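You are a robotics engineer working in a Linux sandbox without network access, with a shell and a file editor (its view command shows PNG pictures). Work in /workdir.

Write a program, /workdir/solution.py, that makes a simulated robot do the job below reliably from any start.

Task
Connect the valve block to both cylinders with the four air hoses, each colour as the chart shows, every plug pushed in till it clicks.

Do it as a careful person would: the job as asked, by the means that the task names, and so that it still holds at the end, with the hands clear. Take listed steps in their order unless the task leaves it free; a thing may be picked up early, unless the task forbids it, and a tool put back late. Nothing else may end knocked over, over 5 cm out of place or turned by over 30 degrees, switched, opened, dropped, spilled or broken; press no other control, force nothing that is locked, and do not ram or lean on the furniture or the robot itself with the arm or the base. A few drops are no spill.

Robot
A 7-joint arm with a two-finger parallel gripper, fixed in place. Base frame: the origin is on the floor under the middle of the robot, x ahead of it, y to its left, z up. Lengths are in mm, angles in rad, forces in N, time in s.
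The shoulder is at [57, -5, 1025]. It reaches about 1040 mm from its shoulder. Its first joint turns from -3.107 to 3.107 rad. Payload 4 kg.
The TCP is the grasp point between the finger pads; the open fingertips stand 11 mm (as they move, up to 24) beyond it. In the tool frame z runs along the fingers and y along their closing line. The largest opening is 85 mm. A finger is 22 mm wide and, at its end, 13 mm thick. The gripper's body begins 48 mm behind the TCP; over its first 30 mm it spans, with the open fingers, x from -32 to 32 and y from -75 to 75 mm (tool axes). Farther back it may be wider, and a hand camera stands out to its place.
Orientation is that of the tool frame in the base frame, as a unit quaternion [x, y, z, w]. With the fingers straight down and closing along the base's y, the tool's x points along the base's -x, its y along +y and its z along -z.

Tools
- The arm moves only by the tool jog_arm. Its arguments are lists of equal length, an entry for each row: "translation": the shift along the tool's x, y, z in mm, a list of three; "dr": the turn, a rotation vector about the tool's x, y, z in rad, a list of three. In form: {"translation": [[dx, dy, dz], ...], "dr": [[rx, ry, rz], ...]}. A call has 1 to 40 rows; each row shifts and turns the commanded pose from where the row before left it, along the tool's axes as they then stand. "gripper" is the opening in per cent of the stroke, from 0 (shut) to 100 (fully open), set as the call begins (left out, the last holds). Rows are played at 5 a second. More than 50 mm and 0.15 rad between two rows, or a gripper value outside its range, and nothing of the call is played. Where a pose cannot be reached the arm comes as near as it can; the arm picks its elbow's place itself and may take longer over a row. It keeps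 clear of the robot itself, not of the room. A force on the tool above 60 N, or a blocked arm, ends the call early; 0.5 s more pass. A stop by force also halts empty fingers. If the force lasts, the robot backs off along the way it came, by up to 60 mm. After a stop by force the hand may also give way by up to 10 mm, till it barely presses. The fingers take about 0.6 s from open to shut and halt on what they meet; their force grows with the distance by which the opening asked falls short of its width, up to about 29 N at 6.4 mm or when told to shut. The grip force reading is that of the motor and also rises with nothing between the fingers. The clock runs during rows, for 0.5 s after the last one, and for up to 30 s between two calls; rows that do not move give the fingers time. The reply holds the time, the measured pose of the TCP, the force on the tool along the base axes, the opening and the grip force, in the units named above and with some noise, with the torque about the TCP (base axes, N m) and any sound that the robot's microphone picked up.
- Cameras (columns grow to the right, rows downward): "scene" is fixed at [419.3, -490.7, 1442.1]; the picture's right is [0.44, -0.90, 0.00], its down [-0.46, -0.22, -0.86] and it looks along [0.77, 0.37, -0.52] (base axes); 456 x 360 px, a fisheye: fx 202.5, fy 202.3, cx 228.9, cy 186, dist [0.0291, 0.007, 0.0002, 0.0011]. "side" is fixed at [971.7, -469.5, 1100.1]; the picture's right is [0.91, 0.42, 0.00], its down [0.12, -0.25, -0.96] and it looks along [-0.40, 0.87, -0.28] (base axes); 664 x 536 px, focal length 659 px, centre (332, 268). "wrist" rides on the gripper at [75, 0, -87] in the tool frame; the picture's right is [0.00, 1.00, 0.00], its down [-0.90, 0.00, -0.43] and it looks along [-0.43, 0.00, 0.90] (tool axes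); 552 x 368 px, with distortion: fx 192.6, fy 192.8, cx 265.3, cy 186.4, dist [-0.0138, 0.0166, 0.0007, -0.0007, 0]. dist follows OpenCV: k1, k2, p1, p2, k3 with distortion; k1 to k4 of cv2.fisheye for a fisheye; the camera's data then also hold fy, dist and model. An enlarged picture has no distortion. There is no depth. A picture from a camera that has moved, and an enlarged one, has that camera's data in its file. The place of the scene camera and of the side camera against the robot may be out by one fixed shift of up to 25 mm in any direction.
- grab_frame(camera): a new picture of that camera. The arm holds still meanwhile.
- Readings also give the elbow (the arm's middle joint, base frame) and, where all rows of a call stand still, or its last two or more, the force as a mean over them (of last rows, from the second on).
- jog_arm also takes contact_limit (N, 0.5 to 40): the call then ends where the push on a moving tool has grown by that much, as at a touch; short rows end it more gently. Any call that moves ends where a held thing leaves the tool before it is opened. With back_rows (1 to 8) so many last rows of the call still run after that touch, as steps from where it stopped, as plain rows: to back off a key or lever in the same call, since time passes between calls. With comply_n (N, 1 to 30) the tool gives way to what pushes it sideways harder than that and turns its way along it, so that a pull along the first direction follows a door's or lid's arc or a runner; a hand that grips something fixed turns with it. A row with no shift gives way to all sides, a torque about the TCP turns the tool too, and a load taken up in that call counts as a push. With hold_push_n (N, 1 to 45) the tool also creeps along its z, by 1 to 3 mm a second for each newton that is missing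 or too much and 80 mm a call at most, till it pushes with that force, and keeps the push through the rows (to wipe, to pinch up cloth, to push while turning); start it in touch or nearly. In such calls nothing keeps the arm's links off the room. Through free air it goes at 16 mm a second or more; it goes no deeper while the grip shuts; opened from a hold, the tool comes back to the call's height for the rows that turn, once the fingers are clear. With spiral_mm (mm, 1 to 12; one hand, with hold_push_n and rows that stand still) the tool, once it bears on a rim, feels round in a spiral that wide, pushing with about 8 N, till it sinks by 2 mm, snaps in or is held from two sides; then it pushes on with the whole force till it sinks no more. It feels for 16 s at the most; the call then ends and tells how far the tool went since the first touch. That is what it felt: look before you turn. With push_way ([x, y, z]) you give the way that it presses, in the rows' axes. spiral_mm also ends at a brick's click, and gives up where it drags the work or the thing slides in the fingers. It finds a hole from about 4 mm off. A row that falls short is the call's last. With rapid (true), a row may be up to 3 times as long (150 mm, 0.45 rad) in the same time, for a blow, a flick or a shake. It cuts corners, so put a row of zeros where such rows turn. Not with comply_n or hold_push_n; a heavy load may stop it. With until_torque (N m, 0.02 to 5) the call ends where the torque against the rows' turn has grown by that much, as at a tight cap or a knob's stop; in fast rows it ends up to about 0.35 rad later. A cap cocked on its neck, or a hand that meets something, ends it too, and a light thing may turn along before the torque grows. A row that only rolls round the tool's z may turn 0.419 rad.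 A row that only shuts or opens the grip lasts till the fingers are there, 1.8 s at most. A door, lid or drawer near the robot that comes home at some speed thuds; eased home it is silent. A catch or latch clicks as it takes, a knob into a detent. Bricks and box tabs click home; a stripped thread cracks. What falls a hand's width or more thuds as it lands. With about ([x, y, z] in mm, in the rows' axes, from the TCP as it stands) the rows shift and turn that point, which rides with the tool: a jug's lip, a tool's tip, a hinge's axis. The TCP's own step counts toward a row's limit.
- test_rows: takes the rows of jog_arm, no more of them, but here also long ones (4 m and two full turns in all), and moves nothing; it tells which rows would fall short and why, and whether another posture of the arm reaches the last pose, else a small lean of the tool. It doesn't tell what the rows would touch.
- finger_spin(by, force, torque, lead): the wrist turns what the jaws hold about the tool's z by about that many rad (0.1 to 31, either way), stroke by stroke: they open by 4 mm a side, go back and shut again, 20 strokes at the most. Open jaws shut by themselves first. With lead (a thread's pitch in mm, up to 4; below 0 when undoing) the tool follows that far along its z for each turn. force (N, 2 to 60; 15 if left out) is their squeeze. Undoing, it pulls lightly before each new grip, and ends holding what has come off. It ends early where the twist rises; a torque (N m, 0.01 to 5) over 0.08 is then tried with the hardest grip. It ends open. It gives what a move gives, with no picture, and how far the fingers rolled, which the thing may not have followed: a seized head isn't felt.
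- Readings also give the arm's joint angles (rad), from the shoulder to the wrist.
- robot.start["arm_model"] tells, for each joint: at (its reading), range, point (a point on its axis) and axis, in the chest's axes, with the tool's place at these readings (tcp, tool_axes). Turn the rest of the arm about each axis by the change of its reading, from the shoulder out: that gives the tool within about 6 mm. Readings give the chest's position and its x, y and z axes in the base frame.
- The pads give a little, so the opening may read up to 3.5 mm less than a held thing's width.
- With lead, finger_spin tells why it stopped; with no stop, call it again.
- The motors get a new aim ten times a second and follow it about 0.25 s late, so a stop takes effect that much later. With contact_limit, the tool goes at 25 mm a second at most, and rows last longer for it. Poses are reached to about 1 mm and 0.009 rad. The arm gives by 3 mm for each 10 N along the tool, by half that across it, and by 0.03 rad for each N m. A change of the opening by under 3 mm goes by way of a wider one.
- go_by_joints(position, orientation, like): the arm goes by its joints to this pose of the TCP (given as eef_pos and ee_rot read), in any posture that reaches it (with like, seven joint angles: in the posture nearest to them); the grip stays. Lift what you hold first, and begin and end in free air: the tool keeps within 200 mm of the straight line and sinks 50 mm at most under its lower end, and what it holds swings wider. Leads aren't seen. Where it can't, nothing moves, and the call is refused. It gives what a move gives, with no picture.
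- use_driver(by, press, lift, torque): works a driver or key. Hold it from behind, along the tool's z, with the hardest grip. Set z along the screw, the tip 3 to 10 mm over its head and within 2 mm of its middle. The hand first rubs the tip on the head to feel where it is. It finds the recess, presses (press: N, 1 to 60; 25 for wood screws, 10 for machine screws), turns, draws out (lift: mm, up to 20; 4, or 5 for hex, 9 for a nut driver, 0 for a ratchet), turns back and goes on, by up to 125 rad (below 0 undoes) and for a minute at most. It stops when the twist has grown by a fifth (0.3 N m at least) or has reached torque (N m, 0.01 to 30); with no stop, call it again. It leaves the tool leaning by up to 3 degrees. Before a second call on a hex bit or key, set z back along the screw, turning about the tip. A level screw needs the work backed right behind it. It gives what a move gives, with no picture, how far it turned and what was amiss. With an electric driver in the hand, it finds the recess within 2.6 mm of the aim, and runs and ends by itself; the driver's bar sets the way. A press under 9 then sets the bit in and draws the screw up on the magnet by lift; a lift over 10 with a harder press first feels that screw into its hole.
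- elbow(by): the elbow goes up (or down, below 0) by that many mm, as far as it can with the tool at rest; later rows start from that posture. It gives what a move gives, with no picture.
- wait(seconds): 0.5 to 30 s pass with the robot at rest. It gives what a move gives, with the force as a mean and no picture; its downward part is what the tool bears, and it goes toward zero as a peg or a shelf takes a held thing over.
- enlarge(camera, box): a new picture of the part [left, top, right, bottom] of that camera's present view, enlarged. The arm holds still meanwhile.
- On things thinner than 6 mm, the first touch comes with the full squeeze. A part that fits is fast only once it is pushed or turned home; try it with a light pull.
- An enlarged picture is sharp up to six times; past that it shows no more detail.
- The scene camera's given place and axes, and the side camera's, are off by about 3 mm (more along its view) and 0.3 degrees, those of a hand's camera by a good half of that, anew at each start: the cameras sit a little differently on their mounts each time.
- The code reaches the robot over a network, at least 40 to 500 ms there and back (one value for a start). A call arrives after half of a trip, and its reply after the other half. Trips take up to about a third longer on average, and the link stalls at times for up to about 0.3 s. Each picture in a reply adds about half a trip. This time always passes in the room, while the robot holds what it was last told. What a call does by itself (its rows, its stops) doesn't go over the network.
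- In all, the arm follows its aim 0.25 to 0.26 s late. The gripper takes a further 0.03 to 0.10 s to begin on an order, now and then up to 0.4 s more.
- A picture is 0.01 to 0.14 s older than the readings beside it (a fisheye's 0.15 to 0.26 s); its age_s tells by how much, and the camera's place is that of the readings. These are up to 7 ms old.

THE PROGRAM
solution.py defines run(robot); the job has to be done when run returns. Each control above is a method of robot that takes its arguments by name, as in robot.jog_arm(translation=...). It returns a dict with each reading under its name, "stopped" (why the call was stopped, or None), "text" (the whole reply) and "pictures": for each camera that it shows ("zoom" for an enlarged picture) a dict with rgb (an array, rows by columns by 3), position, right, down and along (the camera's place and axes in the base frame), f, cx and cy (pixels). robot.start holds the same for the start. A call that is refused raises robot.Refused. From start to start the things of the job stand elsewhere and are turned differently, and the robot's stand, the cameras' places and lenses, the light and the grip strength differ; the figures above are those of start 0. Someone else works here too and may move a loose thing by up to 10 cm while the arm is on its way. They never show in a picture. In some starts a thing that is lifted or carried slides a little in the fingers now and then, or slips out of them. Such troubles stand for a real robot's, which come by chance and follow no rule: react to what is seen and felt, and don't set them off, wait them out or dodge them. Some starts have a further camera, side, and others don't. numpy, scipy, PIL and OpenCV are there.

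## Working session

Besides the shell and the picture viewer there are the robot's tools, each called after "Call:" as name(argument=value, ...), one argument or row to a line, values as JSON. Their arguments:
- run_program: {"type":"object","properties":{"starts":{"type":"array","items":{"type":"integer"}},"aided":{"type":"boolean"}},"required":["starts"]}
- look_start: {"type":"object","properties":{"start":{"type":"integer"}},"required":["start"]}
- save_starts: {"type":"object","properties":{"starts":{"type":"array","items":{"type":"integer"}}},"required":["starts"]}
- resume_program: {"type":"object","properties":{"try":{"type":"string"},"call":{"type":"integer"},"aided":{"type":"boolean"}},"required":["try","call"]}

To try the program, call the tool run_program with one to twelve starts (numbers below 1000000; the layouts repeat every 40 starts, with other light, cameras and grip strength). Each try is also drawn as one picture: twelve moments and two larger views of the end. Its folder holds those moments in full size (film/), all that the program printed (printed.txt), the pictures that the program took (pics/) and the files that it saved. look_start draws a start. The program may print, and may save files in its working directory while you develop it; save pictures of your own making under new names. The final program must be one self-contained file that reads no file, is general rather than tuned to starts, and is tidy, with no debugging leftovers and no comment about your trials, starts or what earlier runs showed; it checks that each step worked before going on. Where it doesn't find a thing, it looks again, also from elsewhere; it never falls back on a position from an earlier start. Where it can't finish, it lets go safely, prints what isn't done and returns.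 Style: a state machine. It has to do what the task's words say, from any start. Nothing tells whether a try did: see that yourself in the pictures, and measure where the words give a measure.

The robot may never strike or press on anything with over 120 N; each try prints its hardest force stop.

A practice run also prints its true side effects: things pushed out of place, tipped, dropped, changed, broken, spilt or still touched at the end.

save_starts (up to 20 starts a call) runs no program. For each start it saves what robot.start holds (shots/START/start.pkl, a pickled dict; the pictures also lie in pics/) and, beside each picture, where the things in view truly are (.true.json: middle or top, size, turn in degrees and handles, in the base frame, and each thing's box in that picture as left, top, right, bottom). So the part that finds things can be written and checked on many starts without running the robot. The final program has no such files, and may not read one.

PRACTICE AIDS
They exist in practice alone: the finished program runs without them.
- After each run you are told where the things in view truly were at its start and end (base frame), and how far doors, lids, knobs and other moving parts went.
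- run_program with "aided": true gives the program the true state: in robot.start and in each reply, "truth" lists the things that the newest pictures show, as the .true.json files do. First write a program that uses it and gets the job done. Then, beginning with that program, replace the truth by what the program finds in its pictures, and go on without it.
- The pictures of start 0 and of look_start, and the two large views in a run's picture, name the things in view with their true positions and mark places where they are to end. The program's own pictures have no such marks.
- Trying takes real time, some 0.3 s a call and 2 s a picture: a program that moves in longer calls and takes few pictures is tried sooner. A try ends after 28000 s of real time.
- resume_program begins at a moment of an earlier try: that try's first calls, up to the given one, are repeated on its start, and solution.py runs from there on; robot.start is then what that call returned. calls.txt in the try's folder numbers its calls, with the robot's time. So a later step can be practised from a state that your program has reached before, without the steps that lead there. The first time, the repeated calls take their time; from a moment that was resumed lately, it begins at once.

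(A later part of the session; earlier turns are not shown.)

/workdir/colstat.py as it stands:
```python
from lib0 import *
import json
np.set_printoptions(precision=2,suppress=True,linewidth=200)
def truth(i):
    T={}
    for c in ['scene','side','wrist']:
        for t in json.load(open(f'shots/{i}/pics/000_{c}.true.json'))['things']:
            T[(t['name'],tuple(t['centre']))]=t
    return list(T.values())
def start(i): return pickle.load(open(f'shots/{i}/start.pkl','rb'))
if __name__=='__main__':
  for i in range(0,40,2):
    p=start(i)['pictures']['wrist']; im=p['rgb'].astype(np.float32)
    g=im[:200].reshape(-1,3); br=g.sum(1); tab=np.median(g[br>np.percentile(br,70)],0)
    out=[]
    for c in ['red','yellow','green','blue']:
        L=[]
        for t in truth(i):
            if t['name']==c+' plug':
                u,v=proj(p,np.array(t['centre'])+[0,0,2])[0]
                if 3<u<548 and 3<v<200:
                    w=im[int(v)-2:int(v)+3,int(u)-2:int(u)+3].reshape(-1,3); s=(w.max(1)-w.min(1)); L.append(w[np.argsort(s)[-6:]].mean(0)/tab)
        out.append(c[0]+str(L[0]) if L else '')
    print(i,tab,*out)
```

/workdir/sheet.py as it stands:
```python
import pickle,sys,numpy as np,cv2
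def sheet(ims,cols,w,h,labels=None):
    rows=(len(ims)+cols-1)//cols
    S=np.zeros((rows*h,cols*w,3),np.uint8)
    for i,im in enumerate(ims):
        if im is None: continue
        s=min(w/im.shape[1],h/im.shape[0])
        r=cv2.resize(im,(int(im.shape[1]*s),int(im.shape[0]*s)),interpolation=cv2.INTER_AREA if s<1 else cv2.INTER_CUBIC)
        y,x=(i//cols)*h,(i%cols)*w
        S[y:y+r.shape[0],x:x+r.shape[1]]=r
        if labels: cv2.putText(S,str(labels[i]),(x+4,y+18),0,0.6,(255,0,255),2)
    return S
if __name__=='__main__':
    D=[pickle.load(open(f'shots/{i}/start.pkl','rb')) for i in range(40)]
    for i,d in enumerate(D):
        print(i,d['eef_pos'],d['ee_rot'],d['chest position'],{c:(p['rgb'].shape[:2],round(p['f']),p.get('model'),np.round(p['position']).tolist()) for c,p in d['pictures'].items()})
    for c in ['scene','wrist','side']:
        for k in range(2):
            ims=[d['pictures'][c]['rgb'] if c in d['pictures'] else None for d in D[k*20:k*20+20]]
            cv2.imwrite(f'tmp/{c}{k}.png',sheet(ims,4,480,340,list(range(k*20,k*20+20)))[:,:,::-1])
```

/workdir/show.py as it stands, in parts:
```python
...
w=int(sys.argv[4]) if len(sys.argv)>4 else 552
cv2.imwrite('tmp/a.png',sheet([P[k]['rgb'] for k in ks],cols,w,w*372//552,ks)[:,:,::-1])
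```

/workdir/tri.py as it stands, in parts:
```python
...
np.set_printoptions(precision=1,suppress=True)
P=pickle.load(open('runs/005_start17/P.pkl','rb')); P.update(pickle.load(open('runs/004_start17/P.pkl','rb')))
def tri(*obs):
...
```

```bash
cd /workdir; mkdir -p src; cat > src/a_head.py <<'E'
"""Connect a valve block to two air cylinders with four coloured hoses, as a chart shows.

Everything is found with the hand camera. Lengths are in mm, angles in rad, forces in N.
The three blocks stand in a row, the rail. Rail coordinates are (u, w, h): u into the
ports, w to the left along the row, h above the table.
"""
import itertools
from dataclasses import dataclass

import cv2
import numpy as np
from scipy import ndimage
from scipy.optimize import least_squares
from scipy.spatial.transform import Rotation

UP = np.array([0.0, 0.0, 1.0])
COLOURS = ("yellow", "red", "green", "blue")

# The rail: ports from left to right, as they also stand on the chart.
PORT_NAMES = ("GRIPPER OPEN", "GRIPPER SHUT", "VALVE 1", "VALVE 2", "VALVE 3", "VALVE 4",
              "STAGE UP", "STAGE DOWN")
PORT_W = np.array([217.5, 162.5, 67.5, 22.5, -22.5, -67.5, -162.5, -217.5])
PORT_H = 39.5
BUTTON_U, BUTTON_H, BUTTON_PITCH = 31.0, 101.5, 45.0


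def wrap(angle):
    return (angle + np.pi) % (2 * np.pi) - np.pi


def unit(v):
    return v / np.linalg.norm(v, axis=-1, keepdims=True)


def level(heading):
    return np.array([np.cos(heading), np.sin(heading), 0.0])


def heading_of(v):
    return float(np.arctan2(v[1], v[0]))


# ---------------------------------------------------------------- pictures

class Picture:
    """A picture with its camera model."""

    def __init__(self, data):
        self.rgb = data["rgb"]
        self.origin = np.array(data["position"], float)
        self.axes = Rotation.from_matrix(np.column_stack([data["right"], data["down"], data["along"]])).as_matrix()
        self.matrix = np.array([[data["f"], 0, data["cx"]], [0, data.get("fy", data["f"]), data["cy"]], [0, 0, 1.0]])
        self.dist = np.array(data.get("dist", np.zeros(5)), float)
        self.size = np.array(self.rgb.shape[1::-1])

    def rays(self, pixels):
        pixels = np.asarray(pixels, float).reshape(-1, 1, 2)
        flat = cv2.undistortPointsIter(pixels, self.matrix, self.dist, None, None, (3, 20, 1e-6)).reshape(-1, 2)
        return unit(np.column_stack([flat, np.ones(len(flat))]) @ self.axes.T)

    def on_plane(self, pixels, z):
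        rays = self.rays(pixels)
        return self.origin + rays * ((z - self.origin[2]) / rays[:, 2:])

    def project(self, points):
        local = (np.asarray(points, float) - self.origin) @ self.axes
        depth = np.maximum(local[..., 2], 1e-3)
        x, y = np.clip(local[..., 0] / depth, -3, 3), np.clip(local[..., 1] / depth, -3, 3)
        k1, k2, p1, p2, k3 = self.dist
        r2 = x * x + y * y
        scale = 1 + r2 * (k1 + r2 * (k2 + r2 * k3))
        bent = np.stack([x * scale + 2 * p1 * x * y + p2 * (r2 + 2 * x * x),
                         y * scale + 2 * p2 * x * y + p1 * (r2 + 2 * y * y)], axis=-1)
        return bent * np.diag(self.matrix)[:2] + self.matrix[:2, 2]

    def holds(self, pixels, margin=0):
        return np.all((pixels >= margin) & (pixels <= self.size - 1 - margin), axis=-1)


def table_colour(rgb):
    """The colour of the largest light area, which is the table top."""
    pixels = rgb[::3, ::3].reshape(-1, 3).astype(float)
    bright = pixels.sum(1)
    light = pixels[bright >= np.percentile(bright, 60)]
    warmth = (light[:, 0] - light[:, 2]) / light.sum(1)
    low, high = np.percentile(warmth, [45, 90])
    return np.median(light[(warmth >= low) & (warmth <= high)], axis=0)


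def colour_scores(rgb, table):
    """For each hose colour a picture that is 0 on the table and about 1 on that colour."""
    r, g, b = np.moveaxis(rgb.astype(np.float32) / table.astype(np.float32), -1, 0)
    top = np.maximum(np.maximum(r, g), b) + 0.08
    return {"red": (r - g - 2 * np.maximum(g - b - 0.03, 0)) / top / 0.53,
            "green": (g - r - 2 * np.maximum(b - 0.85 * g, 0)) / top / 0.5,
            "blue": (b - np.maximum(r, g)) / top / 0.45,
            "yellow": (g - b - 2 * np.maximum(g - r, 0)) / top / 0.5}


def blobs(mask, weight=None):
    """Middles (column, row) and areas of the patches of a mask."""
    labels, count = ndimage.label(mask, np.ones((3, 3)))
    if not count:
        return np.zeros((0, 2)), np.zeros(0)
    index = np.arange(1, count + 1)
    middles = ndimage.center_of_mass(mask if weight is None else weight, labels, index)
    return np.array(middles)[:, ::-1], ndimage.sum(mask, labels, index)


class Rail:
    """The frame of the row of blocks."""

    def __init__(self, origin, heading):
        self.origin, self.heading = np.array(origin, float), heading
        self.axes = Rotation.from_rotvec(heading * UP).as_matrix()
        self.table = self.origin[2]
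        self.ports = self.world(np.column_stack([np.zeros(8), PORT_W, np.full(8, PORT_H)]))

    def world(self, points):
        return np.asarray(points, float) @ self.axes.T + self.origin

    def local(self, points):
        return (np.asarray(points, float) - self.origin) @ self.axes


def find_rail(picture):
    """The rail, from the four orange buttons on the valve's dark coils; None if they don't show."""
    r, g, b = np.moveaxis(picture.rgb / table_colour(picture.rgb), -1, 0)
    orange = (r - b) * (r > 1.25 * g)
    around = ndimage.median_filter(g, size=11)
    spots, areas = blobs((orange > 0.2) & (around < 0.5), orange)
    spots = spots[areas < 150][:40]
    if len(spots) < 4:
        return None
    rays = picture.rays(spots)
    rays = rays[rays[:, 2] < -0.25]
    flat = rays[:, :2] / -rays[:, 2:]
    best, least = None, 2.5
    for i, j in itertools.combinations(range(len(flat)), 2):
        drop = 3 * BUTTON_PITCH / np.linalg.norm(flat[j] - flat[i])
        row = flat[i] + np.outer([1 / 3, 2 / 3], flat[j] - flat[i])
        miss = drop * np.linalg.norm(row[:, None] - flat, axis=2).min(1).max()
        if 100 < drop < 550 and miss < least:
            best, least = (flat[i], flat[j], drop), miss
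    if best is None:
        return None
    first, last, drop = best
    middle = picture.origin + drop * np.append((first + last) / 2, -1)
    heading = heading_of(last - first) + np.pi / 2
    if level(heading) @ middle < 0:
        heading += np.pi
    return Rail(middle - BUTTON_U * level(heading) - BUTTON_H * UP, wrap(heading))
E
cat > t_rail.py <<'E'
exec(open('src/a_head.py').read())
from colstat import truth,start
import pickle
np.set_printoptions(precision=0,suppress=True,linewidth=200)
RL={}
for i in range(40):
    p=Picture(start(i)['pictures']['wrist']); r=find_rail(p)
    if r is None: print(i,None); continue
    s=(739.5+BUTTON_H-p.origin[2])/(r.table+BUTTON_H-p.origin[2]); m=r.world([BUTTON_U,0,BUTTON_H]); m=p.origin+(m-p.origin)*s
    r2=Rail(m-BUTTON_U*level(r.heading)-BUTTON_H*UP,r.heading); RL[i]=(r2.origin,r2.heading)
    o=''
    for c in COLOURS:
        for t in truth(i):
            if t['name']==c+' plug':
                l=r2.local(t['centre']); o+=' %s(%d,%d,%d)'%(c[0],l[0],l[1],np.degrees(wrap(np.radians(t['yaw']+90)-r.heading)))
    print(i,r2.origin[:2],round(r.table),round(np.degrees(r.heading)),'az',round(np.degrees(heading_of(r2.origin-[60,0,0]))),o)
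pickle.dump(RL,open('tmp/rails.pkl','wb'))
E
python3 t_rail.py
```

```text
0 [546. 381.] 751 45 az 38  y(-62,322,-5) y(-67,273,-2) r(-203,-290,13) r(-190,-338,13) g(-32,-389,-18) g(-49,-436,-18) b(-169,452,-23) b(-189,405,-23)
1 [403. 448.] 748 45 az 53  y(-80,209,13) y(-69,159,13) r(16,-307,-13) r(4,-356,-13) g(-75,-406,-2) g(-78,-456,-2) b(-28,426,-33) b(-56,384,-33)
2 [475. 300.] 741 45 az 36  y(-90,326,-9) y(-98,277,-9) r(-166,-293,-10) r(-176,-343,-10) g(-16,-375,-14) g(-28,-424,-14) b(7,459,-22) b(-11,413,-22)
3 [439. 482.] 749 45 az 52  y(-50,218,-9) y(-58,168,-9) r(-185,-199,39) r(-153,-238,39) g(-89,-442,-1) g(-91,-491,-1) b(-162,476,2) b(-161,427,2)
4 [384. 291.] 681 45 az 42  y(0,442,-11) y(-11,408,-11) r(-6,-241,25) r(14,-286,25) g(55,-409,-17) g(40,-456,-17) b(-59,512,-19) b(-81,469,-26)
5 [318. 375.] 686 45 az 55  y(-43,302,0) y(-42,252,0) r(-79,-262,10) r(-70,-311,10) g(-24,-431,-5) g(-29,-481,-5) b(-64,432,3) b(-61,383,3)
6 [437. 408.] 744 45 az 47  y(-83,246,5) y(-78,197,5) r(-162,-321,-31) r(-189,-365,-31) g(-32,-367,-18) g(-48,-419,-17) b(-29,485,-21) b(-47,437,-21)
7 [441. 339.] 746 45 az 42  y(-95,351,-24) y(-116,306,-24) r(-19,-360,6) r(-13,-409,6) g(-167,-408,20) g(-150,-454,20) b(-179,455,0) b(-180,406,0)
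8 [502. -20.] 747 0 az -3  y(-172,292,21) y(-153,245,21) r(-143,-274,2) r(-140,-324,2) g(-119,-414,0) g(-120,-464,0) b(-76,494,16) b(-62,446,16)
9 [411. -33.] 688 0 az -5  y(-18,192,0) y(-18,143,0) r(-115,-255,36) r(-85,-294,36) g(-134,-432,2) g(-132,-482,2) b(33,444,11) b(43,395,11)
10 [439. 340.] 751 45 az 42  y(-183,360,28) y(-160,316,28) r(-115,-209,29) r(-90,-253,29) g(-12,-436,15) g(1,-484,15) b(-30,463,16) b(-15,414,16)
11 [502.  30.] 747 0 az 4  y(-20,312,-5) y(-26,263,-5) r(-153,-230,7) r(-148,-279,7) g(-168,-404,6) g(-163,-454,6) b(-159,443,31) b(-133,401,31)
12 [404. 449.] 748 45 az 53  y(-87,234,-25) y(-110,190,-25) r(-99,-168,-22) r(-118,-213,-22) g(-154,-421,0) g(-154,-470,0) b(-117,447,3) b(-114,398,3)
13 [373. 481.] 749 45 az 57  y(-152,213,-3) y(-155,162,-3) r(-147,-179,21) r(-128,-225,22) g(0,-376,-23) g(-18,-422,-23) b(-36,421,-22) b(-55,375,-22)
14 [ 502. -121.] 747 0 az -15  y(-93,271,-4) y(-97,221,-4) r(-134,-222,18) r(-119,-269,18) g(-13,-463,5) g(-9,-512,5) b(-120,478,35) b(-91,437,35)
15 [501. -20.] 749 0 az -3  y(-30,238,-5) y(-36,189,-6) r(-169,-205,0) r(-170,-255,0) g(-64,-381,-11) g(-74,-430,-11) b(-137,452,7) b(-131,402,7)
16 [440. 409.] 745 45 az 47  y(-151,372,-36) y(-180,332,-36) r(-181,-200,23) r(-161,-246,23) g(-134,-357,-38) g(-164,-396,-38) b(-63,438,-5) b(-67,388,-5)
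17 [500. -71.] 747 0 az -9  y(0,360,-25) y(-22,315,-25) r(-57,-191,-22) r(-77,-237,-22) g(-56,-415,5) g(-51,-465,5) b(-47,493,-24) b(-68,448,-24)
18 [435. 409.] 747 45 az 47  y(-55,240,25) y(-33,195,25) r(-10,-290,-54) r(-58,-337,-45) g(-65,-396,3) g(-58,-444,9) b(-147,428,21) b(-128,382,21)
19 [ 450. -122.] 749 0 az -17  y(-142,326,-4) y(-145,276,-4) r(-49,-219,-1) r(-50,-269,-1) g(-154,-366,-34) g(-182,-407,-34) b(-44,319,-6) b(-49,269,-6)
20 None
21 [438. 377.] 916 46 az 45  y(59,310,-6) y(53,261,-7) r(-6,-194,1) r(-5,-244,1) g(11,-446,-6) g(6,-496,-6) b(-118,334,-2) b(-119,284,-2)
22 None
23 [439. 341.] 747 45 az 42  y(-104,363,-8) y(-109,313,-6) r(-57,-164,-28) r(-81,-208,-28) g(-190,-308,27) g(-168,-352,28) b(-2,447,143) b(-19,420,168)
24 [543. 374.] 747 45 az 38  y(-140,319,3) y(-136,270,3) r(-160,-307,-31) r(-186,-349,-31) g(-70,-436,-33) g(-97,-478,-33) b(-161,466,36) b(-131,426,36)
25 [334. 443.] 746 45 az 58  y(-72,292,-7) y(-79,242,-7) r(-89,-250,30) r(-64,-294,30) g(-141,-299,-16) g(-156,-347,-16) b(-184,432,-9) b(-191,383,-9)
26 [381. 372.] 690 45 az 49  y(-110,277,3) y(-107,227,3) r(-28,-245,32) r(-2,-287,32) g(87,-377,-9) g(78,-425,-9) b(-61,483,-9) b(-70,434,-9)
27 [373. 392.] 687 46 az 51  y(38,280,-22) y(19,234,-22) r(-1,-401,12) r(3,-448,10) g(-119,-318,-20) g(-136,-365,-20) b(-95,439,24) b(-73,393,24)
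28 [502. -74.] 751 0 az -9  y(-52,248,-24) y(-73,202,-24) r(-75,-179,16) r(-60,-226,16) g(-3,-407,-3) g(-5,-457,-3) b(-5,443,-36) b(-34,403,-36)
29 [405. 446.] 749 45 az 52  y(-127,372,-19) y(-143,324,-19) r(-47,-367,6) r(-41,-417,6) g(-179,-318,-15) g(-193,-367,-15) b(-66,418,10) b(-57,369,10)
30 [440. 481.] 748 45 az 52  y(-190,250,18) y(-180,202,20) r(-63,-163,20) r(-46,-210,20) g(-103,-388,-4) g(-108,-438,-4) b(-149,447,-20) b(-162,408,-21)
31 [403. 451.] 750 45 az 53  y(-204,248,1) y(-203,198,1) r(-27,-302,-29) r(-51,-345,-29) g(-137,-407,30) g(-112,-450,30) b(-11,411,-32) b(-37,368,-32)
32 [442. 341.] 747 45 az 42  y(-163,357,-23) y(-182,311,-23) r(-87,-257,-18) r(-103,-305,-18) g(-188,-318,-10) g(-197,-368,-10) b(-13,470,16) b(0,422,16)
33 [332. 441.] 745 45 az 58  y(-172,251,36) y(-142,211,36) r(-47,-167,16) r(-32,-214,16) g(-100,-368,10) g(-92,-417,10) b(-163,437,9) b(-155,388,9)
34 [504.  31.] 747 0 az 4  y(-188,316,-11) y(-198,267,-11) r(-67,-264,1) r(-66,-314,1) g(-157,-309,0) g(-158,-359,0) b(-36,427,-25) b(-58,382,-25)
35 None
36 [504.  30.] 748 0 az 4  y(-78,372,6) y(-72,322,6) r(-139,-187,13) r(-124,-237,15) g(-168,-305,3) g(-164,-355,3) b(-4,504,0) b(-4,454,-1)
37 [402. 375.] 748 45 az 48  y(-40,332,6) y(-47,312,-2) r(-65,-322,10) r(-55,-372,10) g(-32,-411,4) g(-28,-461,4) b(-54,475,-34) b(-79,437,-35)
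38 [473. 304.] 747 45 az 36  y(-17,356,-29) y(-41,312,-29) r(-22,-261,-14) r(-13,-306,-19) g(-68,-360,4) g(-67,-409,4) b(-17,467,11) b(-8,418,11)
39 [447. -74.] 741 0 az -11  y(9,360,14) y(21,312,14) r(-92,-195,4) r(-88,-245,4) g(-68,-452,-40) g(-100,-490,-40) b(-59,445,1) b(-58,395,1)
```

```bash
cd /workdir; cat > src/b_plug.py <<'E'

# ---------------------------------------------------------------- plugs

# A plug's axis points to its nipple and starts at the grasp point in the coloured sleeve.
# Each part is given as (place along the axis, radius) pairs.
NIPPLE = ((18.0, 3.6), (30.8, 3.6), (32.0, 2.4))
SLEEVE = ((-9.0, 6.8), (-8.3, 7.5), (17.3, 7.5), (18.0, 6.8))
TAIL = ((-16.0, 3.5), (-9.0, 5.0))
STUB = ((-26.0, 3.6), (-16.0, 3.0))
PLUG_RADIUS, SLEEVE_FRONT, PLUG_TIP, PLUG_END = 7.5, 18.0, 32.0, -16.0


@dataclass
class Plug:
    colour: str
    place: np.ndarray
    axis: np.ndarray
    misfit: float = 0.0

    def at(self, along):
        return self.place + along * self.axis


def frame_of(axis, up):
    side = unit(np.cross(up, axis))
    return np.column_stack([axis, side, np.cross(axis, side)])


def plug_outline(picture, place, frame):
    """The points of a plug, in its own frame, that form its outline in the picture."""
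    angles = np.linspace(0, 2 * np.pi, 40, endpoint=False)
    hulls = []
    for part in (NIPPLE, SLEEVE, TAIL, STUB):
        points = np.array([[s, r * np.cos(a), r * np.sin(a)] for s, r in part for a in angles])
        pixels = picture.project(place + points @ frame.T).astype(np.float32)
        order = cv2.convexHull(pixels, returnPoints=False).ravel()
        hulls.append((points[order], pixels[order]))
    outline = []
    for k, (points, _) in enumerate(hulls[:3]):
        closed = np.vstack([points, points[:1]])
        walked = np.append(0, np.cumsum(np.linalg.norm(np.diff(closed, axis=0), axis=1)))
        steps = np.arange(0, walked[-1], 0.8)
        even = np.column_stack([np.interp(steps, walked, closed[:, i]) for i in range(3)])
        for point, pixel in zip(even, picture.project(place + even @ frame.T)):
            if all(cv2.pointPolygonTest(hull, tuple(pixel), True) < -1.5 for j, (_, hull) in enumerate(hulls) if j != k):
                outline.append(point)
    return np.array(outline)


def edge_distance(picture, table, colour):
    """Signed distance in pixels from the edge of all that is brass or of the colour."""
    scores = colour_scores(cv2.GaussianBlur(picture.rgb, (0, 0), 0.8), table)
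    mask = np.clip(scores[colour], 0, None) + np.clip(scores["yellow"], 0, None) * (colour != "yellow") > 0.45
    mask = cv2.morphologyEx(mask.astype(np.uint8), cv2.MORPH_CLOSE, np.ones((3, 3))) > 0
    holes, _ = ndimage.label(~mask)
    mask |= np.bincount(holes.ravel())[holes] < 900
    return np.where(mask, 0.5 - ndimage.distance_transform_edt(mask), ndimage.distance_transform_edt(~mask) - 0.5)


def fit_plug(picture, distance, guess, doubt, up=UP):
    """Fit a plug's outline to the picture.

    doubt is how far the guess may be off: along, sideways, upward, in heading and in slope.
    """
    start = frame_of(guess.axis, up)
    scale = np.linalg.norm(guess.place - picture.origin) / picture.matrix[0, 0]

    def pose(x):
        return guess.place + start @ x[:3], start @ Rotation.from_euler("ZY", x[3:]).as_matrix()

    def gaps(x):
        place, frame = pose(x)
        pixels = picture.project(place + outline @ frame.T)
        return scale * ndimage.map_coordinates(distance, pixels.T[::-1], order=1, mode="nearest")

    x = np.zeros(5)
    for softness in (2.0, 0.6, 0.25):
        outline = plug_outline(picture, *pose(x))
        x = least_squares(lambda y: np.append(gaps(y), 0.5 * y / doubt), x, loss="cauchy", f_scale=softness,
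                          x_scale=[1, 1, 1, 0.05, 0.05], max_nfev=25).x
    place, frame = pose(x)
    return Plug(guess.colour, place, frame[:, 0], float(np.minimum(np.abs(gaps(x)), 2).mean()))
E
cat > t_fit.py <<'E'
exec(open('src/a_head.py').read()+open('src/b_plug.py').read())
import pickle,time
from sheet import sheet
np.set_printoptions(precision=2,suppress=True,linewidth=200)
P=pickle.load(open('runs/006_start17/P.pkl','rb')); P.update(pickle.load(open('runs/005_start17/P.pkl','rb')))
tab=table_colour(P['pre']['rgb']); print(tab)
ims=[]
for k,pl,h,d in (('prez',[452,-486,747.3],185,[20,20,2,1,.1]),('pz',[452,-486,747.3],185,[20,20,2,1,.1]),('heldz',[452,-486,747.3],185,[6,3,4,.1,.2]),('held2z',[452,-486,782.3],185,[6,3,4,.1,.2])):
    p=Picture(P[k]); t=time.time(); D=edge_distance(p,tab,'green')
    f=fit_plug(p,D,Plug('green',np.array(pl,float),level(np.radians(h))),np.array(d)); print(k,f,time.time()-t, P[k]['tcp'])
    im=p.rgb.copy(); im[np.abs(D)<0.8]=(0,255,255); im=cv2.resize(im,None,fx=2,fy=2)
    fr=frame_of(f.axis,UP)
    for u,v in p.project(f.place+plug_outline(p,f.place,fr)@fr.T): cv2.circle(im,(int(u*2+1),int(v*2+1)),2,(255,0,255),-1)
    ims.append(im[:,380:780])
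cv2.imwrite('tmp/a.png',np.hstack(ims)[:,:,::-1])
E
python3 t_fit.py
```

```text
[189. 178. 158.]
prez Plug(colour='green', place=array([ 450.57, -488.67,  745.04]), axis=array([-0.99, -0.08, -0.06]), misfit=0.12347345466954285) 0.1731870174407959 [ 448.1 -486.3  820.3]
pz Plug(colour='green', place=array([ 453.  , -486.09,  743.42]), axis=array([-0.99, -0.08,  0.06]), misfit=0.1371339326385225) 0.11616134643554688 [ 477.  -482.9  789.3]
heldz Plug(colour='green', place=array([ 449.86, -488.37,  745.45]), axis=array([-1.  , -0.08, -0.02]), misfit=0.18303515272739) 0.11805939674377441 [ 447.4 -486.3  764.5]
held2z Plug(colour='green', place=array([ 448.91, -488.42,  780.44]), axis=array([-1.  , -0.08, -0.04]), misfit=0.19422136031214515) 0.12853670120239258 [ 446.9 -486.5  800.1]
```

View /workdir/tmp/a.png

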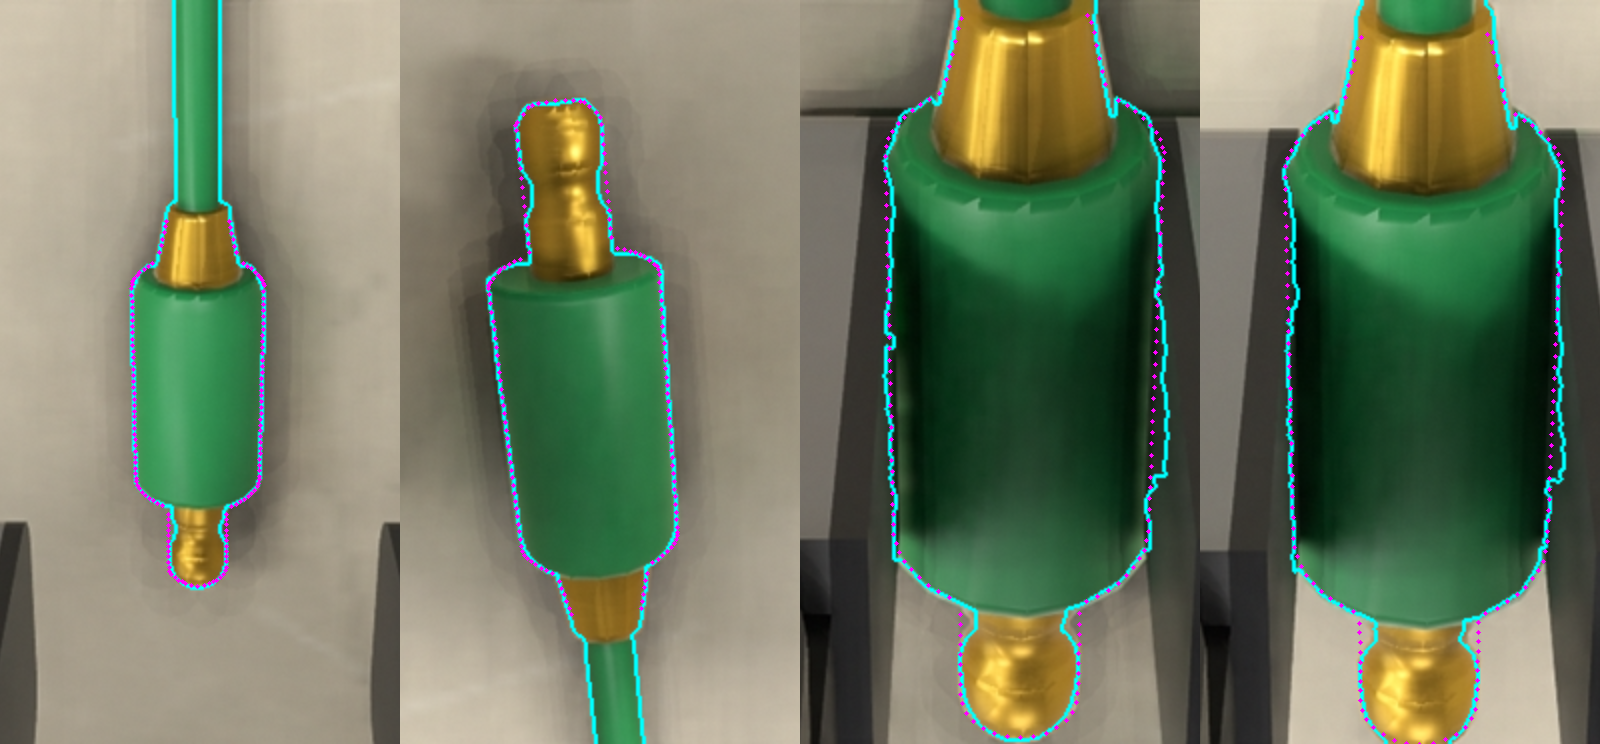

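```bash
cd /workdir; cat > src/c_arm.py <<'E'

# ---------------------------------------------------------------- the arm

@dataclass
class Pose:
    """A pose of the hand: fingers down, camera behind the TCP as seen along the heading.

    The heading is not wrapped, so that it tells which way the wrist has to turn.
    lean is a level rotation vector that tips the whole hand.
    """
    place: np.ndarray
    heading: float
    lean: np.ndarray = field(default_factory=lambda: np.zeros(3))

    @property
    def rotation(self):
        return Rotation.from_rotvec(self.lean) * Rotation.from_rotvec(self.heading * UP) * FINGERS_DOWN

    def shifted(self, by):
        return Pose(self.place + by, self.heading, self.lean)

    def at_height(self, z):
        return self.shifted((z - self.place[2]) * UP)

    def toward(self, other, part):
        return Pose(*(a + part * (b - a) for a, b in ((self.place, other.place), (self.heading, other.heading),
                                                      (self.lean, other.lean))))


def lean_toward(heading, angle):
    """The lean that makes the fingers point that far toward a heading."""
    return angle * np.cross(level(heading), UP)


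class Kinematics:
    """The arm's joints, to choose a posture with the elbow up and the wrist free to turn."""

    def __init__(self, start):
        model = start["arm_model"]
        chest, origin = np.array(start["chest axes"]), np.array(start["chest position"])
        self.zero, self.limit = np.array(model["at"]), np.array(model["range"])[:, 1]
        self.points, self.axes = np.array(model["point"]) @ chest + origin, unit(np.array(model["axis"]) @ chest)
        self.tcp, self.tool = np.array(model["tcp"]) @ chest + origin, (np.array(model["tool_axes"]) @ chest).T
        self.shoulder = np.append(self.points[0, :2], self.points[1, 2])
        self.hand_length = np.linalg.norm(self.tcp - self.points[5])
        self.reach = sum(np.linalg.norm(self.points[i] - self.points[j]) for i, j in ((1, 3), (3, 5))) - REACH_MARGIN

    def forward(self, joints):
        turn, shift, points, axes = np.eye(3), np.zeros(3), [], []
        for point, axis, angle in zip(self.points, self.axes, joints - self.zero):
            points.append(turn @ point + shift)
            axes.append(turn @ axis)
            step = cv2.Rodrigues(axis * angle)[0]
            turn, shift = turn @ step, shift + turn @ (point - step @ point)
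        return turn @ self.tcp + shift, turn @ self.tool, np.array(points), np.array(axes)

    def azimuth(self, place):
        return heading_of(place - self.shoulder)

    def roll(self, pose):
        """The angle of the last joint with the elbow straight up; the elbow can add ROLL_LIMIT - pi to it."""
        return pose.heading + np.pi - self.azimuth(pose.place)

    def posture(self, pose):
        joints = np.array([self.azimuth(pose.place), 0.7, 0, 1.6, 0, 0.85, self.roll(pose)])
        goal = pose.rotation.as_matrix()
        for _ in range(60):
            tcp, tool, points, axes = self.forward(joints)
            error = np.append((pose.place - tcp) / 300, cv2.Rodrigues(goal @ tool.T)[0])
            jacobian = np.vstack([np.cross(axes, tcp - points).T / 300, axes.T])
            inverse = jacobian.T @ np.linalg.inv(jacobian @ jacobian.T + 1e-4 * np.eye(6))
            wish = -np.sign(joints) * np.maximum(np.abs(joints) - self.limit + 0.5, 0) * [1, 1, 1, 0, 1, 1, 1]
            wish[2] -= 0.15 * joints[2]
            step = inverse @ (error - jacobian @ wish) + wish
            joints += step * min(1, 0.4 / max(np.abs(step).max(), 1e-9))
        return joints

    def stretch(self, pose):
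        """How far the wrist would be beyond its reach."""
        wrist = pose.place - self.hand_length * pose.rotation.apply(UP)
        return np.linalg.norm(wrist - self.shoulder) - self.reach

    def within_reach(self, pose):
        """The pose, leaned outward as far as is needed to reach it."""
        for angle in np.arange(0, 0.7, 0.02):
            leaned = Pose(pose.place, pose.heading, pose.lean + lean_toward(self.azimuth(pose.place), angle))
            if self.stretch(leaned) <= 0:
                break
        return leaned


class Arm:
    """Moves the hand through poses, keeps track of the commanded one and takes pictures."""

    def __init__(self, robot):
        self.robot, self.reply = robot, robot.start
        self.kinematics = Kinematics(robot.start)
        self.adopt_reading()
        self.wide = Picture(robot.start["pictures"]["wrist"])
        tool = Rotation.from_quat(robot.start["ee_rot"]).as_matrix()
        self.camera_place, self.camera_axes = (self.wide.origin - self.tcp) @ tool, tool.T @ self.wide.axes
        self.correction = np.zeros(6)

    @property
    def tcp(self):
        return np.array(self.reply["eef_pos"])

    @property
    def gap(self):
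        return self.reply["finger_gap"]

    @property
    def force(self):
        return np.array(self.reply.get("mean force", self.reply["force"]))

    def adopt_reading(self):
        """Take the measured pose as the commanded one, with the heading that the wrist stands at."""
        turn = Rotation.from_quat(self.reply["ee_rot"]) * FINGERS_DOWN.inv()
        z = turn.apply(UP)
        lean = np.cross(UP, z) / np.sinc(np.arccos(np.clip(z[2], -1, 1)) / np.pi)
        heading = (Rotation.from_rotvec(lean).inv() * turn).as_rotvec()[2]
        near = self.reply["joint angles"][6] - np.pi + self.kinematics.azimuth(self.tcp)
        self.pose = Pose(self.tcp, near + wrap(heading - near), lean)

    def nearest_turn(self, pose, roll=0.0):
        """The same pose with the whole turn of the wrist that is nearest to a roll."""
        off = self.kinematics.roll(pose) - roll
        return Pose(pose.place, pose.heading + wrap(off) - off, pose.lean)

    def move(self, *poses, step=45.0, turn=0.14, rest=0, **options):
        """Go through the poses in straight lines; tells whether the last one was reached."""
        path = [self.pose]
        for pose in poses:
            last = path[-1]
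            angle = abs(pose.heading - last.heading) + np.linalg.norm(pose.lean - last.lean)
            count = int(np.ceil(max(np.linalg.norm(pose.place - last.place) / step, angle / turn, 1)))
            path += [last.toward(pose, (i + 1) / count) for i in range(count)]
        path += [path[-1]] * rest
        for first in range(0, len(path) - 1, 40):
            part = path[first:first + 41]
            back = [pose.rotation.inv() for pose in part]
            self.reply = self.robot.jog_arm(
                translation=[r.apply(b.place - a.place).tolist() for r, a, b in zip(back, part, part[1:])],
                dr=[(a * b.inv()).as_rotvec().tolist() for a, b in zip(back, back[1:])], **options)
            self.pose = part[-1]
            trace("move", self.pose, options, self.reply)  #DEV
            if self.reply["stopped"] or "out of reach" in self.reply["text"]:
                self.adopt_reading()
                return False
        return True

    def grip(self, gap):
        self.move(self.pose, rest=2, gripper=100 * gap / FULL_GAP)

    def jump(self, pose):
        """Go to a pose in free air, in a good posture."""
        try:
            self.reply = self.robot.go_by_joints(position=pose.place.tolist(), orientation=pose.rotation.as_quat().tolist(),
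                                                 like=self.kinematics.posture(pose).tolist())
        except self.robot.Refused as why:
            trace("refused", pose, str(why))  #DEV
            return self.move(pose)
        trace("jump", pose, {}, self.reply)  #DEV
        self.adopt_reading()
        if self.reply["stopped"]:
            return False
        self.pose = Pose(pose.place, self.pose.heading + wrap(pose.heading - self.pose.heading), pose.lean)
        return True

    def look(self, name=None):
        picture = Picture(self.robot.grab_frame(camera="wrist")["pictures"]["wrist"])
        return keep(name, picture.corrected(self.correction))

    def zoom(self, point, times, name=None):
        """An enlarged picture around a point."""
        tool = Rotation.from_quat(self.reply["ee_rot"]).as_matrix()
        view = self.wide.placed(self.tcp + tool @ self.camera_place, tool @ self.camera_axes).corrected(self.correction)
        half = view.size / times / 2
        middle = np.clip(view.project(point), half, view.size - half)
        box = np.round(np.append(middle - half, middle + half)).astype(int).tolist()
        picture = Picture(self.robot.enlarge(camera="wrist", box=box)["pictures"]["zoom"])
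        return keep(name, picture.corrected(self.correction))

    def in_tool_frame(self, picture):
        return picture.placed(self.camera_place, self.camera_axes).corrected(self.correction)
E
python3 - <<'E'
s=open('src/a_head.py').read()
s=s.replace("from dataclasses import dataclass\n","from dataclasses import dataclass, field\n").replace("import itertools\n","import copy\nimport itertools\n")
s=s.replace("""# The rail: ports""","""# The arm and its hand.
FINGERS_DOWN = Rotation.from_quat([0, 1, 0, 0])
FULL_GAP = 85.0
REACH_MARGIN = 14.0
ROLL_LIMIT = np.pi + 0.8

# The rail: ports""")
s=s.replace("""    def rays(self""","""    def placed(self, origin, axes):
        other = copy.copy(self)
        other.origin, other.axes = origin, axes
        return other

    def corrected(self, correction):
        \"\"\"The picture with its camera shifted and turned along its own axes.\"\"\"
        return self.placed(self.origin + self.axes @ correction[:3], self.axes @ cv2.Rodrigues(correction[3:])[0])

    def rays(self""")
open('src/a_head.py','w').write(s)
E
cat > src/dev.py <<'E'
import pickle as _pk, time as _tm
_KEPT={}; _LOG=open('log.txt','w') if __name__!='offline' else None
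def keep(name,picture):
    if name and _LOG:
        k='%03d_%s'%(len(_KEPT),name); _KEPT[k]=1
        _pk.dump((k,picture.__dict__),open('pics.pkl','ab')); trace('pic',k)
    return picture
def note(name,obj):
    if _LOG: _pk.dump((name,obj),open('notes.pkl','ab'))
_RAIL=[None]
def _f(v,n=1):
    if isinstance(v,np.ndarray): return '['+' '.join('%.*f'%(n,x) for x in v.ravel())+']'
    if isinstance(v,(float,np.floating)): return '%.2f'%v
    if type(v).__name__=='Pose':
        r=_RAIL[0]
        return 'P(%s %.0f l%.2f)'%(_f(r.local(v.place) if r else v.place),np.degrees(v.heading-(r.heading if r else 0)),np.linalg.norm(v.lean))
    if type(v).__name__=='Plug':
        r=_RAIL[0]
        return '%s(%s h%.0f s%.0f m%.2f)'%(v.colour,_f(r.local(v.place)),np.degrees(wrap(heading_of(v.axis)-r.heading)),np.degrees(np.arcsin(v.axis[2])),v.misfit)
    if isinstance(v,(list,tuple)): return '('+' '.join(_f(x) for x in v)+')'
    return str(v)
def trace(*a):
    if a[0] in('move','jump'):
        o=a[3]; ex=[l for l in o['text'].split('\n') if l.split(':')[0] not in ('t','eef_pos','ee_rot','force','moment','finger_gap','grasp_force','joint angles','elbow','chest position','chest axes',"joints allow a turn about the tool's z of",'mean force')]
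        s='  %.0f %s %s %s err%s F%s gap %.1f q3 %.1f q7 %.2f %s'%(o['t'],a[0],_f(a[1]),a[2] or '',_f(np.array(o['eef_pos'])-a[1].place),_f(np.array(o.get('mean force',o['force']))@(_RAIL[0].axes if _RAIL[0] else np.eye(3))),o['finger_gap'],o['joint angles'][2],o['joint angles'][6],' | '.join(e[:150] for e in ex))
    else: s=' '.join(_f(x) for x in a)
    if _LOG: _LOG.write(s+'\n'); _LOG.flush()
    else: print(s)
E
cat > devlib.py <<'E'
import pickle,glob,re
from sheet import sheet
def loadall(path):
    out=[]
    with open(path,'rb') as f:
        while True:
            try: out.append(pickle.load(f))
            except EOFError: return out
def load(G,parts=None):
    n=G['__name__']; G['__name__']='offline'
    import sys,types; sys.modules.setdefault('offline',types.ModuleType('offline'))
    for f in sorted(glob.glob('src/[a-z]_*.py'))+['src/dev.py']: exec(compile(open(f).read(),f,'exec'),G)
    G['__name__']=n
    def pics(run):
        P={}
        for k,d in loadall(rundir(run)+'/pics.pkl'):
            p=G['Picture'].__new__(G['Picture']); p.__dict__.update(d); P[k]=p
        return P
    G['pics']=pics; G['np'].set_printoptions(precision=2,suppress=True,linewidth=200)
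def rundir(run): return run if '/' in str(run) else sorted(glob.glob('runs/%03d_*'%int(run)))[-1]
def notes(run): return loadall(rundir(run)+'/notes.pkl')
E
cat > t_rail2.py <<'E'
from devlib import *; load(globals())
from colstat import start
ims=[]
for i in (4,5,9,20,21,22,26,35):
    p=Picture(start(i)['pictures']['wrist'])
    r, g, b = np.moveaxis(p.rgb / table_colour(p.rgb), -1, 0)
    orange = (r - b) * (r > 1.25 * g); around = ndimage.median_filter(g, size=11)
    spots, areas = blobs((orange > 0.2) & (around < 0.5), orange)
    im=p.rgb.copy()
    for s in spots: cv2.circle(im,(int(s[0]),int(s[1])),6,(0,255,255),1)
    ims.append(im[60:300,120:552]); print(i,areas)
cv2.imwrite('tmp/a.png',sheet(ims,4,432,240)[:,:,::-1])
E
python3 t_rail2.py
```

```text
4 [  1. 116.   1.   2.   1.  84.   1.  60.   3.  64.   9.  46.  41.   3.  37.  40.  23.  27.  12.   6.  21.  75.   2.   1.  99.]
5 [ 4.  3.  2.  5.  2.  6.  1.  2.  1.  8.  2. 10. 10.  1.  9.  9. 12.  2. 13.  9.]
9 [228.  80.  62.  24.  17.   8.   9.  11.   8.   6.  20.   6.   2.  26.  21.  18.   1. 127.]
20 [75. 90.  9.  2. 94. 33. 11.  8.  2. 14.  3.  2.  1. 20. 19. 16.]
21 [ 8. 20. 27. 12.  6. 18. 14.  4. 21.  3. 17. 14. 18.  2.  4. 13.  2. 25. 29.  1. 14.  7.  1.  2.]
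22 [ 3.  2. 53. 23.  2. 12.  7. 10.  3.  1. 13. 13. 13.  1.  2.  1. 20.]
26 [84. 63. 54. 48. 42. 31. 34.  9. 25. 11.  1. 25.]
35 [ 95.  67.   1.  18.   6.   9.   7.  12.   8.  10.  11.   8.   9.   2.   2.   2.  18.   5.   2.  17.   1. 166.]
```

View /workdir/tmp/a.png

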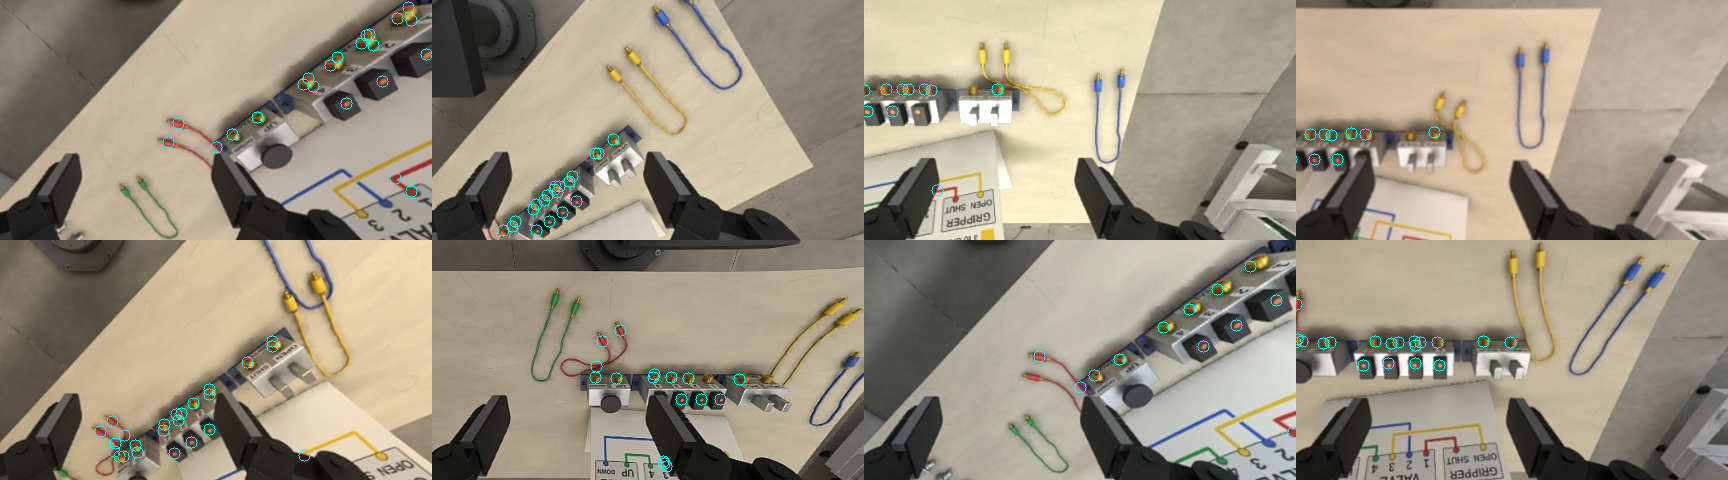

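```bash
cd /workdir; python3 - <<'E'
s=open('src/a_head.py').read()
s=s[:s.index('def find_rail')]
s=s.replace("31.0, 101.5, 45.0","31.0, 101.5, 46.0")
s+='''def find_rail(picture):
    """The rail, from four orange buttons on dark coils with brass ports below; None if they don't show."""
    table = table_colour(picture.rgb)
    r, g, b = np.moveaxis(picture.rgb / table, -1, 0)
    orange = (r - g) * (b > 0.5 * g) * (ndimage.median_filter(g, size=13) < 0.55)
    spots, areas = blobs(orange > 0.13, orange)
    rays = picture.rays(spots[np.argsort(-areas)[:40]]) if len(spots) >= 4 else np.zeros((0, 3))
    rays = rays[rays[:, 2] < -0.25]
    flat = rays[:, :2] / -rays[:, 2:]
    brass = ndimage.maximum_filter(colour_scores(picture.rgb, table)["yellow"], size=5) > 0.5
    best, most = None, 3
    for first, last in itertools.combinations(flat, 2):
        drop = 3 * BUTTON_PITCH / np.linalg.norm(last - first)
        row = first + np.outer([1 / 3, 2 / 3], last - first)
        if not 100 < drop < 550 or drop * np.linalg.norm(row[:, None] - flat, axis=2).min(1).max() > 3:
            continue
        middle = picture.origin + drop * np.append((first + last) / 2, -1)
        heading = heading_of(last - first) + np.pi / 2
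        heading = wrap(heading + np.pi * (level(heading) @ middle < 0))
        rail = Rail(middle - BUTTON_U * level(heading) - BUTTON_H * UP, heading)
        pixels = picture.project(rail.ports + 6 * level(heading))
        count = sum(brass[int(v), int(u)] for u, v in pixels[picture.holds(pixels)])
        if count > most:
            best, most = rail, count
    return best


def find_bores(picture, table, rail):
    """The middles of the ports' dark bores in a picture, by port index."""
    brass = colour_scores(picture.rgb, table)["yellow"] > 0.5
    grey = ndimage.gaussian_filter(picture.rgb.mean(2) / table.mean(), 0.7)
    holes = ndimage.binary_fill_holes(brass) & ~brass
    labels, count = ndimage.label(holes)
    expected = picture.project(rail.ports)
    across = picture.project(rail.ports + BORE_RADIUS * rail.axes[:, 1]) - expected
    upward = picture.project(rail.ports + BORE_RADIUS * UP) - expected
    areas = np.pi * np.abs(across[:, 0] * upward[:, 1] - across[:, 1] * upward[:, 0])
    found = {}
    for label, window in enumerate(ndimage.find_objects(labels), 1):
        inside = labels[window] == label
        if inside.sum() < 20 or np.median(grey[window][inside]) > 0.55:
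            continue
        pixels = np.argwhere(inside)[:, ::-1] + [window[1].start, window[0].start]
        middle = pixels.mean(0)
        port = int(np.argmin(np.linalg.norm(expected - middle, axis=1)))
        ellipse = 4 * np.pi * np.sqrt(max(np.linalg.det(np.cov(pixels.T)), 0))
        near = np.linalg.norm(expected[port] - middle) < 5 * np.linalg.norm(across[port])
        if near and 0.6 < len(pixels) / areas[port] < 1.6 and len(pixels) > 0.95 * ellipse:
            found[port] = middle
    return found


def fit_rail(rail, sightings):
    """The rail and the camera's mounting error, from (picture, bores) pairs taken from different sides."""
    def model(x):
        return Rail(rail.origin + x[:3], rail.heading + x[3])

    def misses(x):
        ports, result = model(x).ports, []
        for picture, bores in sightings:
            for port, pixel in bores.items():
                scale = np.linalg.norm(ports[port] - picture.origin) / picture.matrix[0, 0]
                result.append(scale * (picture.corrected(x[4:]).project(ports[port]) - pixel))
        return np.ravel(result)

    doubt = np.array([2, 2, 2, 0.004, 0.004, 0.004])
    x = least_squares(lambda y: np.append(misses(y), 0.15 * y[4:] / doubt), np.zeros(10), loss="soft_l1", f_scale=0.3,
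                      x_scale=[1, 1, 1, 0.005, 1, 1, 1, 0.005, 0.005, 0.005]).x
    return model(x), x[4:], float(np.median(np.abs(misses(x))))
'''
s=s.replace("PORT_H = 39.5","PORT_H, BORE_RADIUS = 39.5, 4.2")
open('src/a_head.py','w').write(s)
E
cat > t_rail.py <<'E'
from devlib import *; load(globals())
from colstat import truth,start
o=[]
for i in range(40):
    p=Picture(start(i)['pictures']['wrist']); r=find_rail(p)
    o.append((i,None) if r is None else (i,round(r.table),round(np.degrees(r.heading))))
print(o)
E
python3 t_rail.py
cat > exp.py <<'E'
def run(robot):
    arm=Arm(robot); kin=arm.kinematics
    rail=find_rail(arm.wide); table=table_colour(arm.wide.rgb)
    az=kin.azimuth(arm.tcp)
    for d in (0,0.6,-0.6):
        if rail: break
        arm.jump(arm.nearest_turn(Pose(kin.shoulder*[1,1,0]+340*level(az+d)+1100*UP,az+d)))
        rail=find_rail(arm.look('search'))
    _RAIL[0]=rail; trace('rail',rail.origin,rail.heading)
    S=[]
    for w,turn,pitch in ((-130,0.5,0.1),(0,0,0.3),(130,-0.5,0.1)):
        h=rail.heading+turn
        pose=Pose(rail.world([0,w,150])-(60 if turn else 20)*level(h),h,lean_toward(h,pitch))
        if not S: arm.jump(arm.nearest_turn(pose.at_height(rail.table+220),-np.pi)); arm.move(pose,rest=1)
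        else: arm.move(arm.nearest_turn(pose,kin.roll(arm.pose)),rest=1)
        table=table_colour(arm.look('w').rgb)
        p=arm.zoom(rail.world([0,w,PORT_H]),2.2,'ports'); S.append((p,find_bores(p,table,rail))); trace(list(S[-1][1]))
    rail,arm.correction,m=fit_rail(rail,S); _RAIL[0]=rail
    print('rail',rail.origin,rail.heading,arm.correction,m,arm.camera_place); note('rail',(rail.origin,rail.heading,arm.correction,table))
    arm.move(arm.nearest_turn(Pose(rail.world([20,0,330]),rail.heading,lean_toward(rail.heading,0.0)),kin.roll(arm.pose)),rest=1); arm.look('chart')
    for w in (-330,330):
        arm.jump(arm.nearest_turn(Pose(rail.world([-60,w,220]),rail.heading))); arm.move(arm.pose)
        arm.look('over'); arm.zoom(rail.world([-30,w,0]),1.6,'overz')
E
cat > build.sh <<'E'
#!/bin/bash
# build.sh [extra file]: dev build of solution.py
cd /workdir; cat src/[a-z]_*.py src/dev.py $1 > solution.py; python3 -c "import ast;ast.parse(open('solution.py').read())"
E
chmod +x build.sh; ./build.sh exp.py
```

```text
[(0, 744, 45), (1, 741, 45), (2, 735, 45), (3, 741, 45), (4, None), (5, 738, 45), (6, 737, 45), (7, 739, 45), (8, 741, 0), (9, 744, 0), (10, 742, 45), (11, 741, 0), (12, 742, 45), (13, 743, 45), (14, 740, 0), (15, 743, 0), (16, 738, 45), (17, 740, 0), (18, 740, 45), (19, 742, 0), (20, None), (21, None), (22, None), (23, 741, 45), (24, 740, 45), (25, 741, 45), (26, None), (27, 739, 45), (28, 744, 0), (29, 742, 45), (30, 740, 45), (31, 743, 45), (32, 741, 45), (33, 738, 45), (34, 741, 0), (35, 742, 0), (36, 742, 0), (37, 740, 45), (38, 740, 45), (39, 735, 0)]
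```

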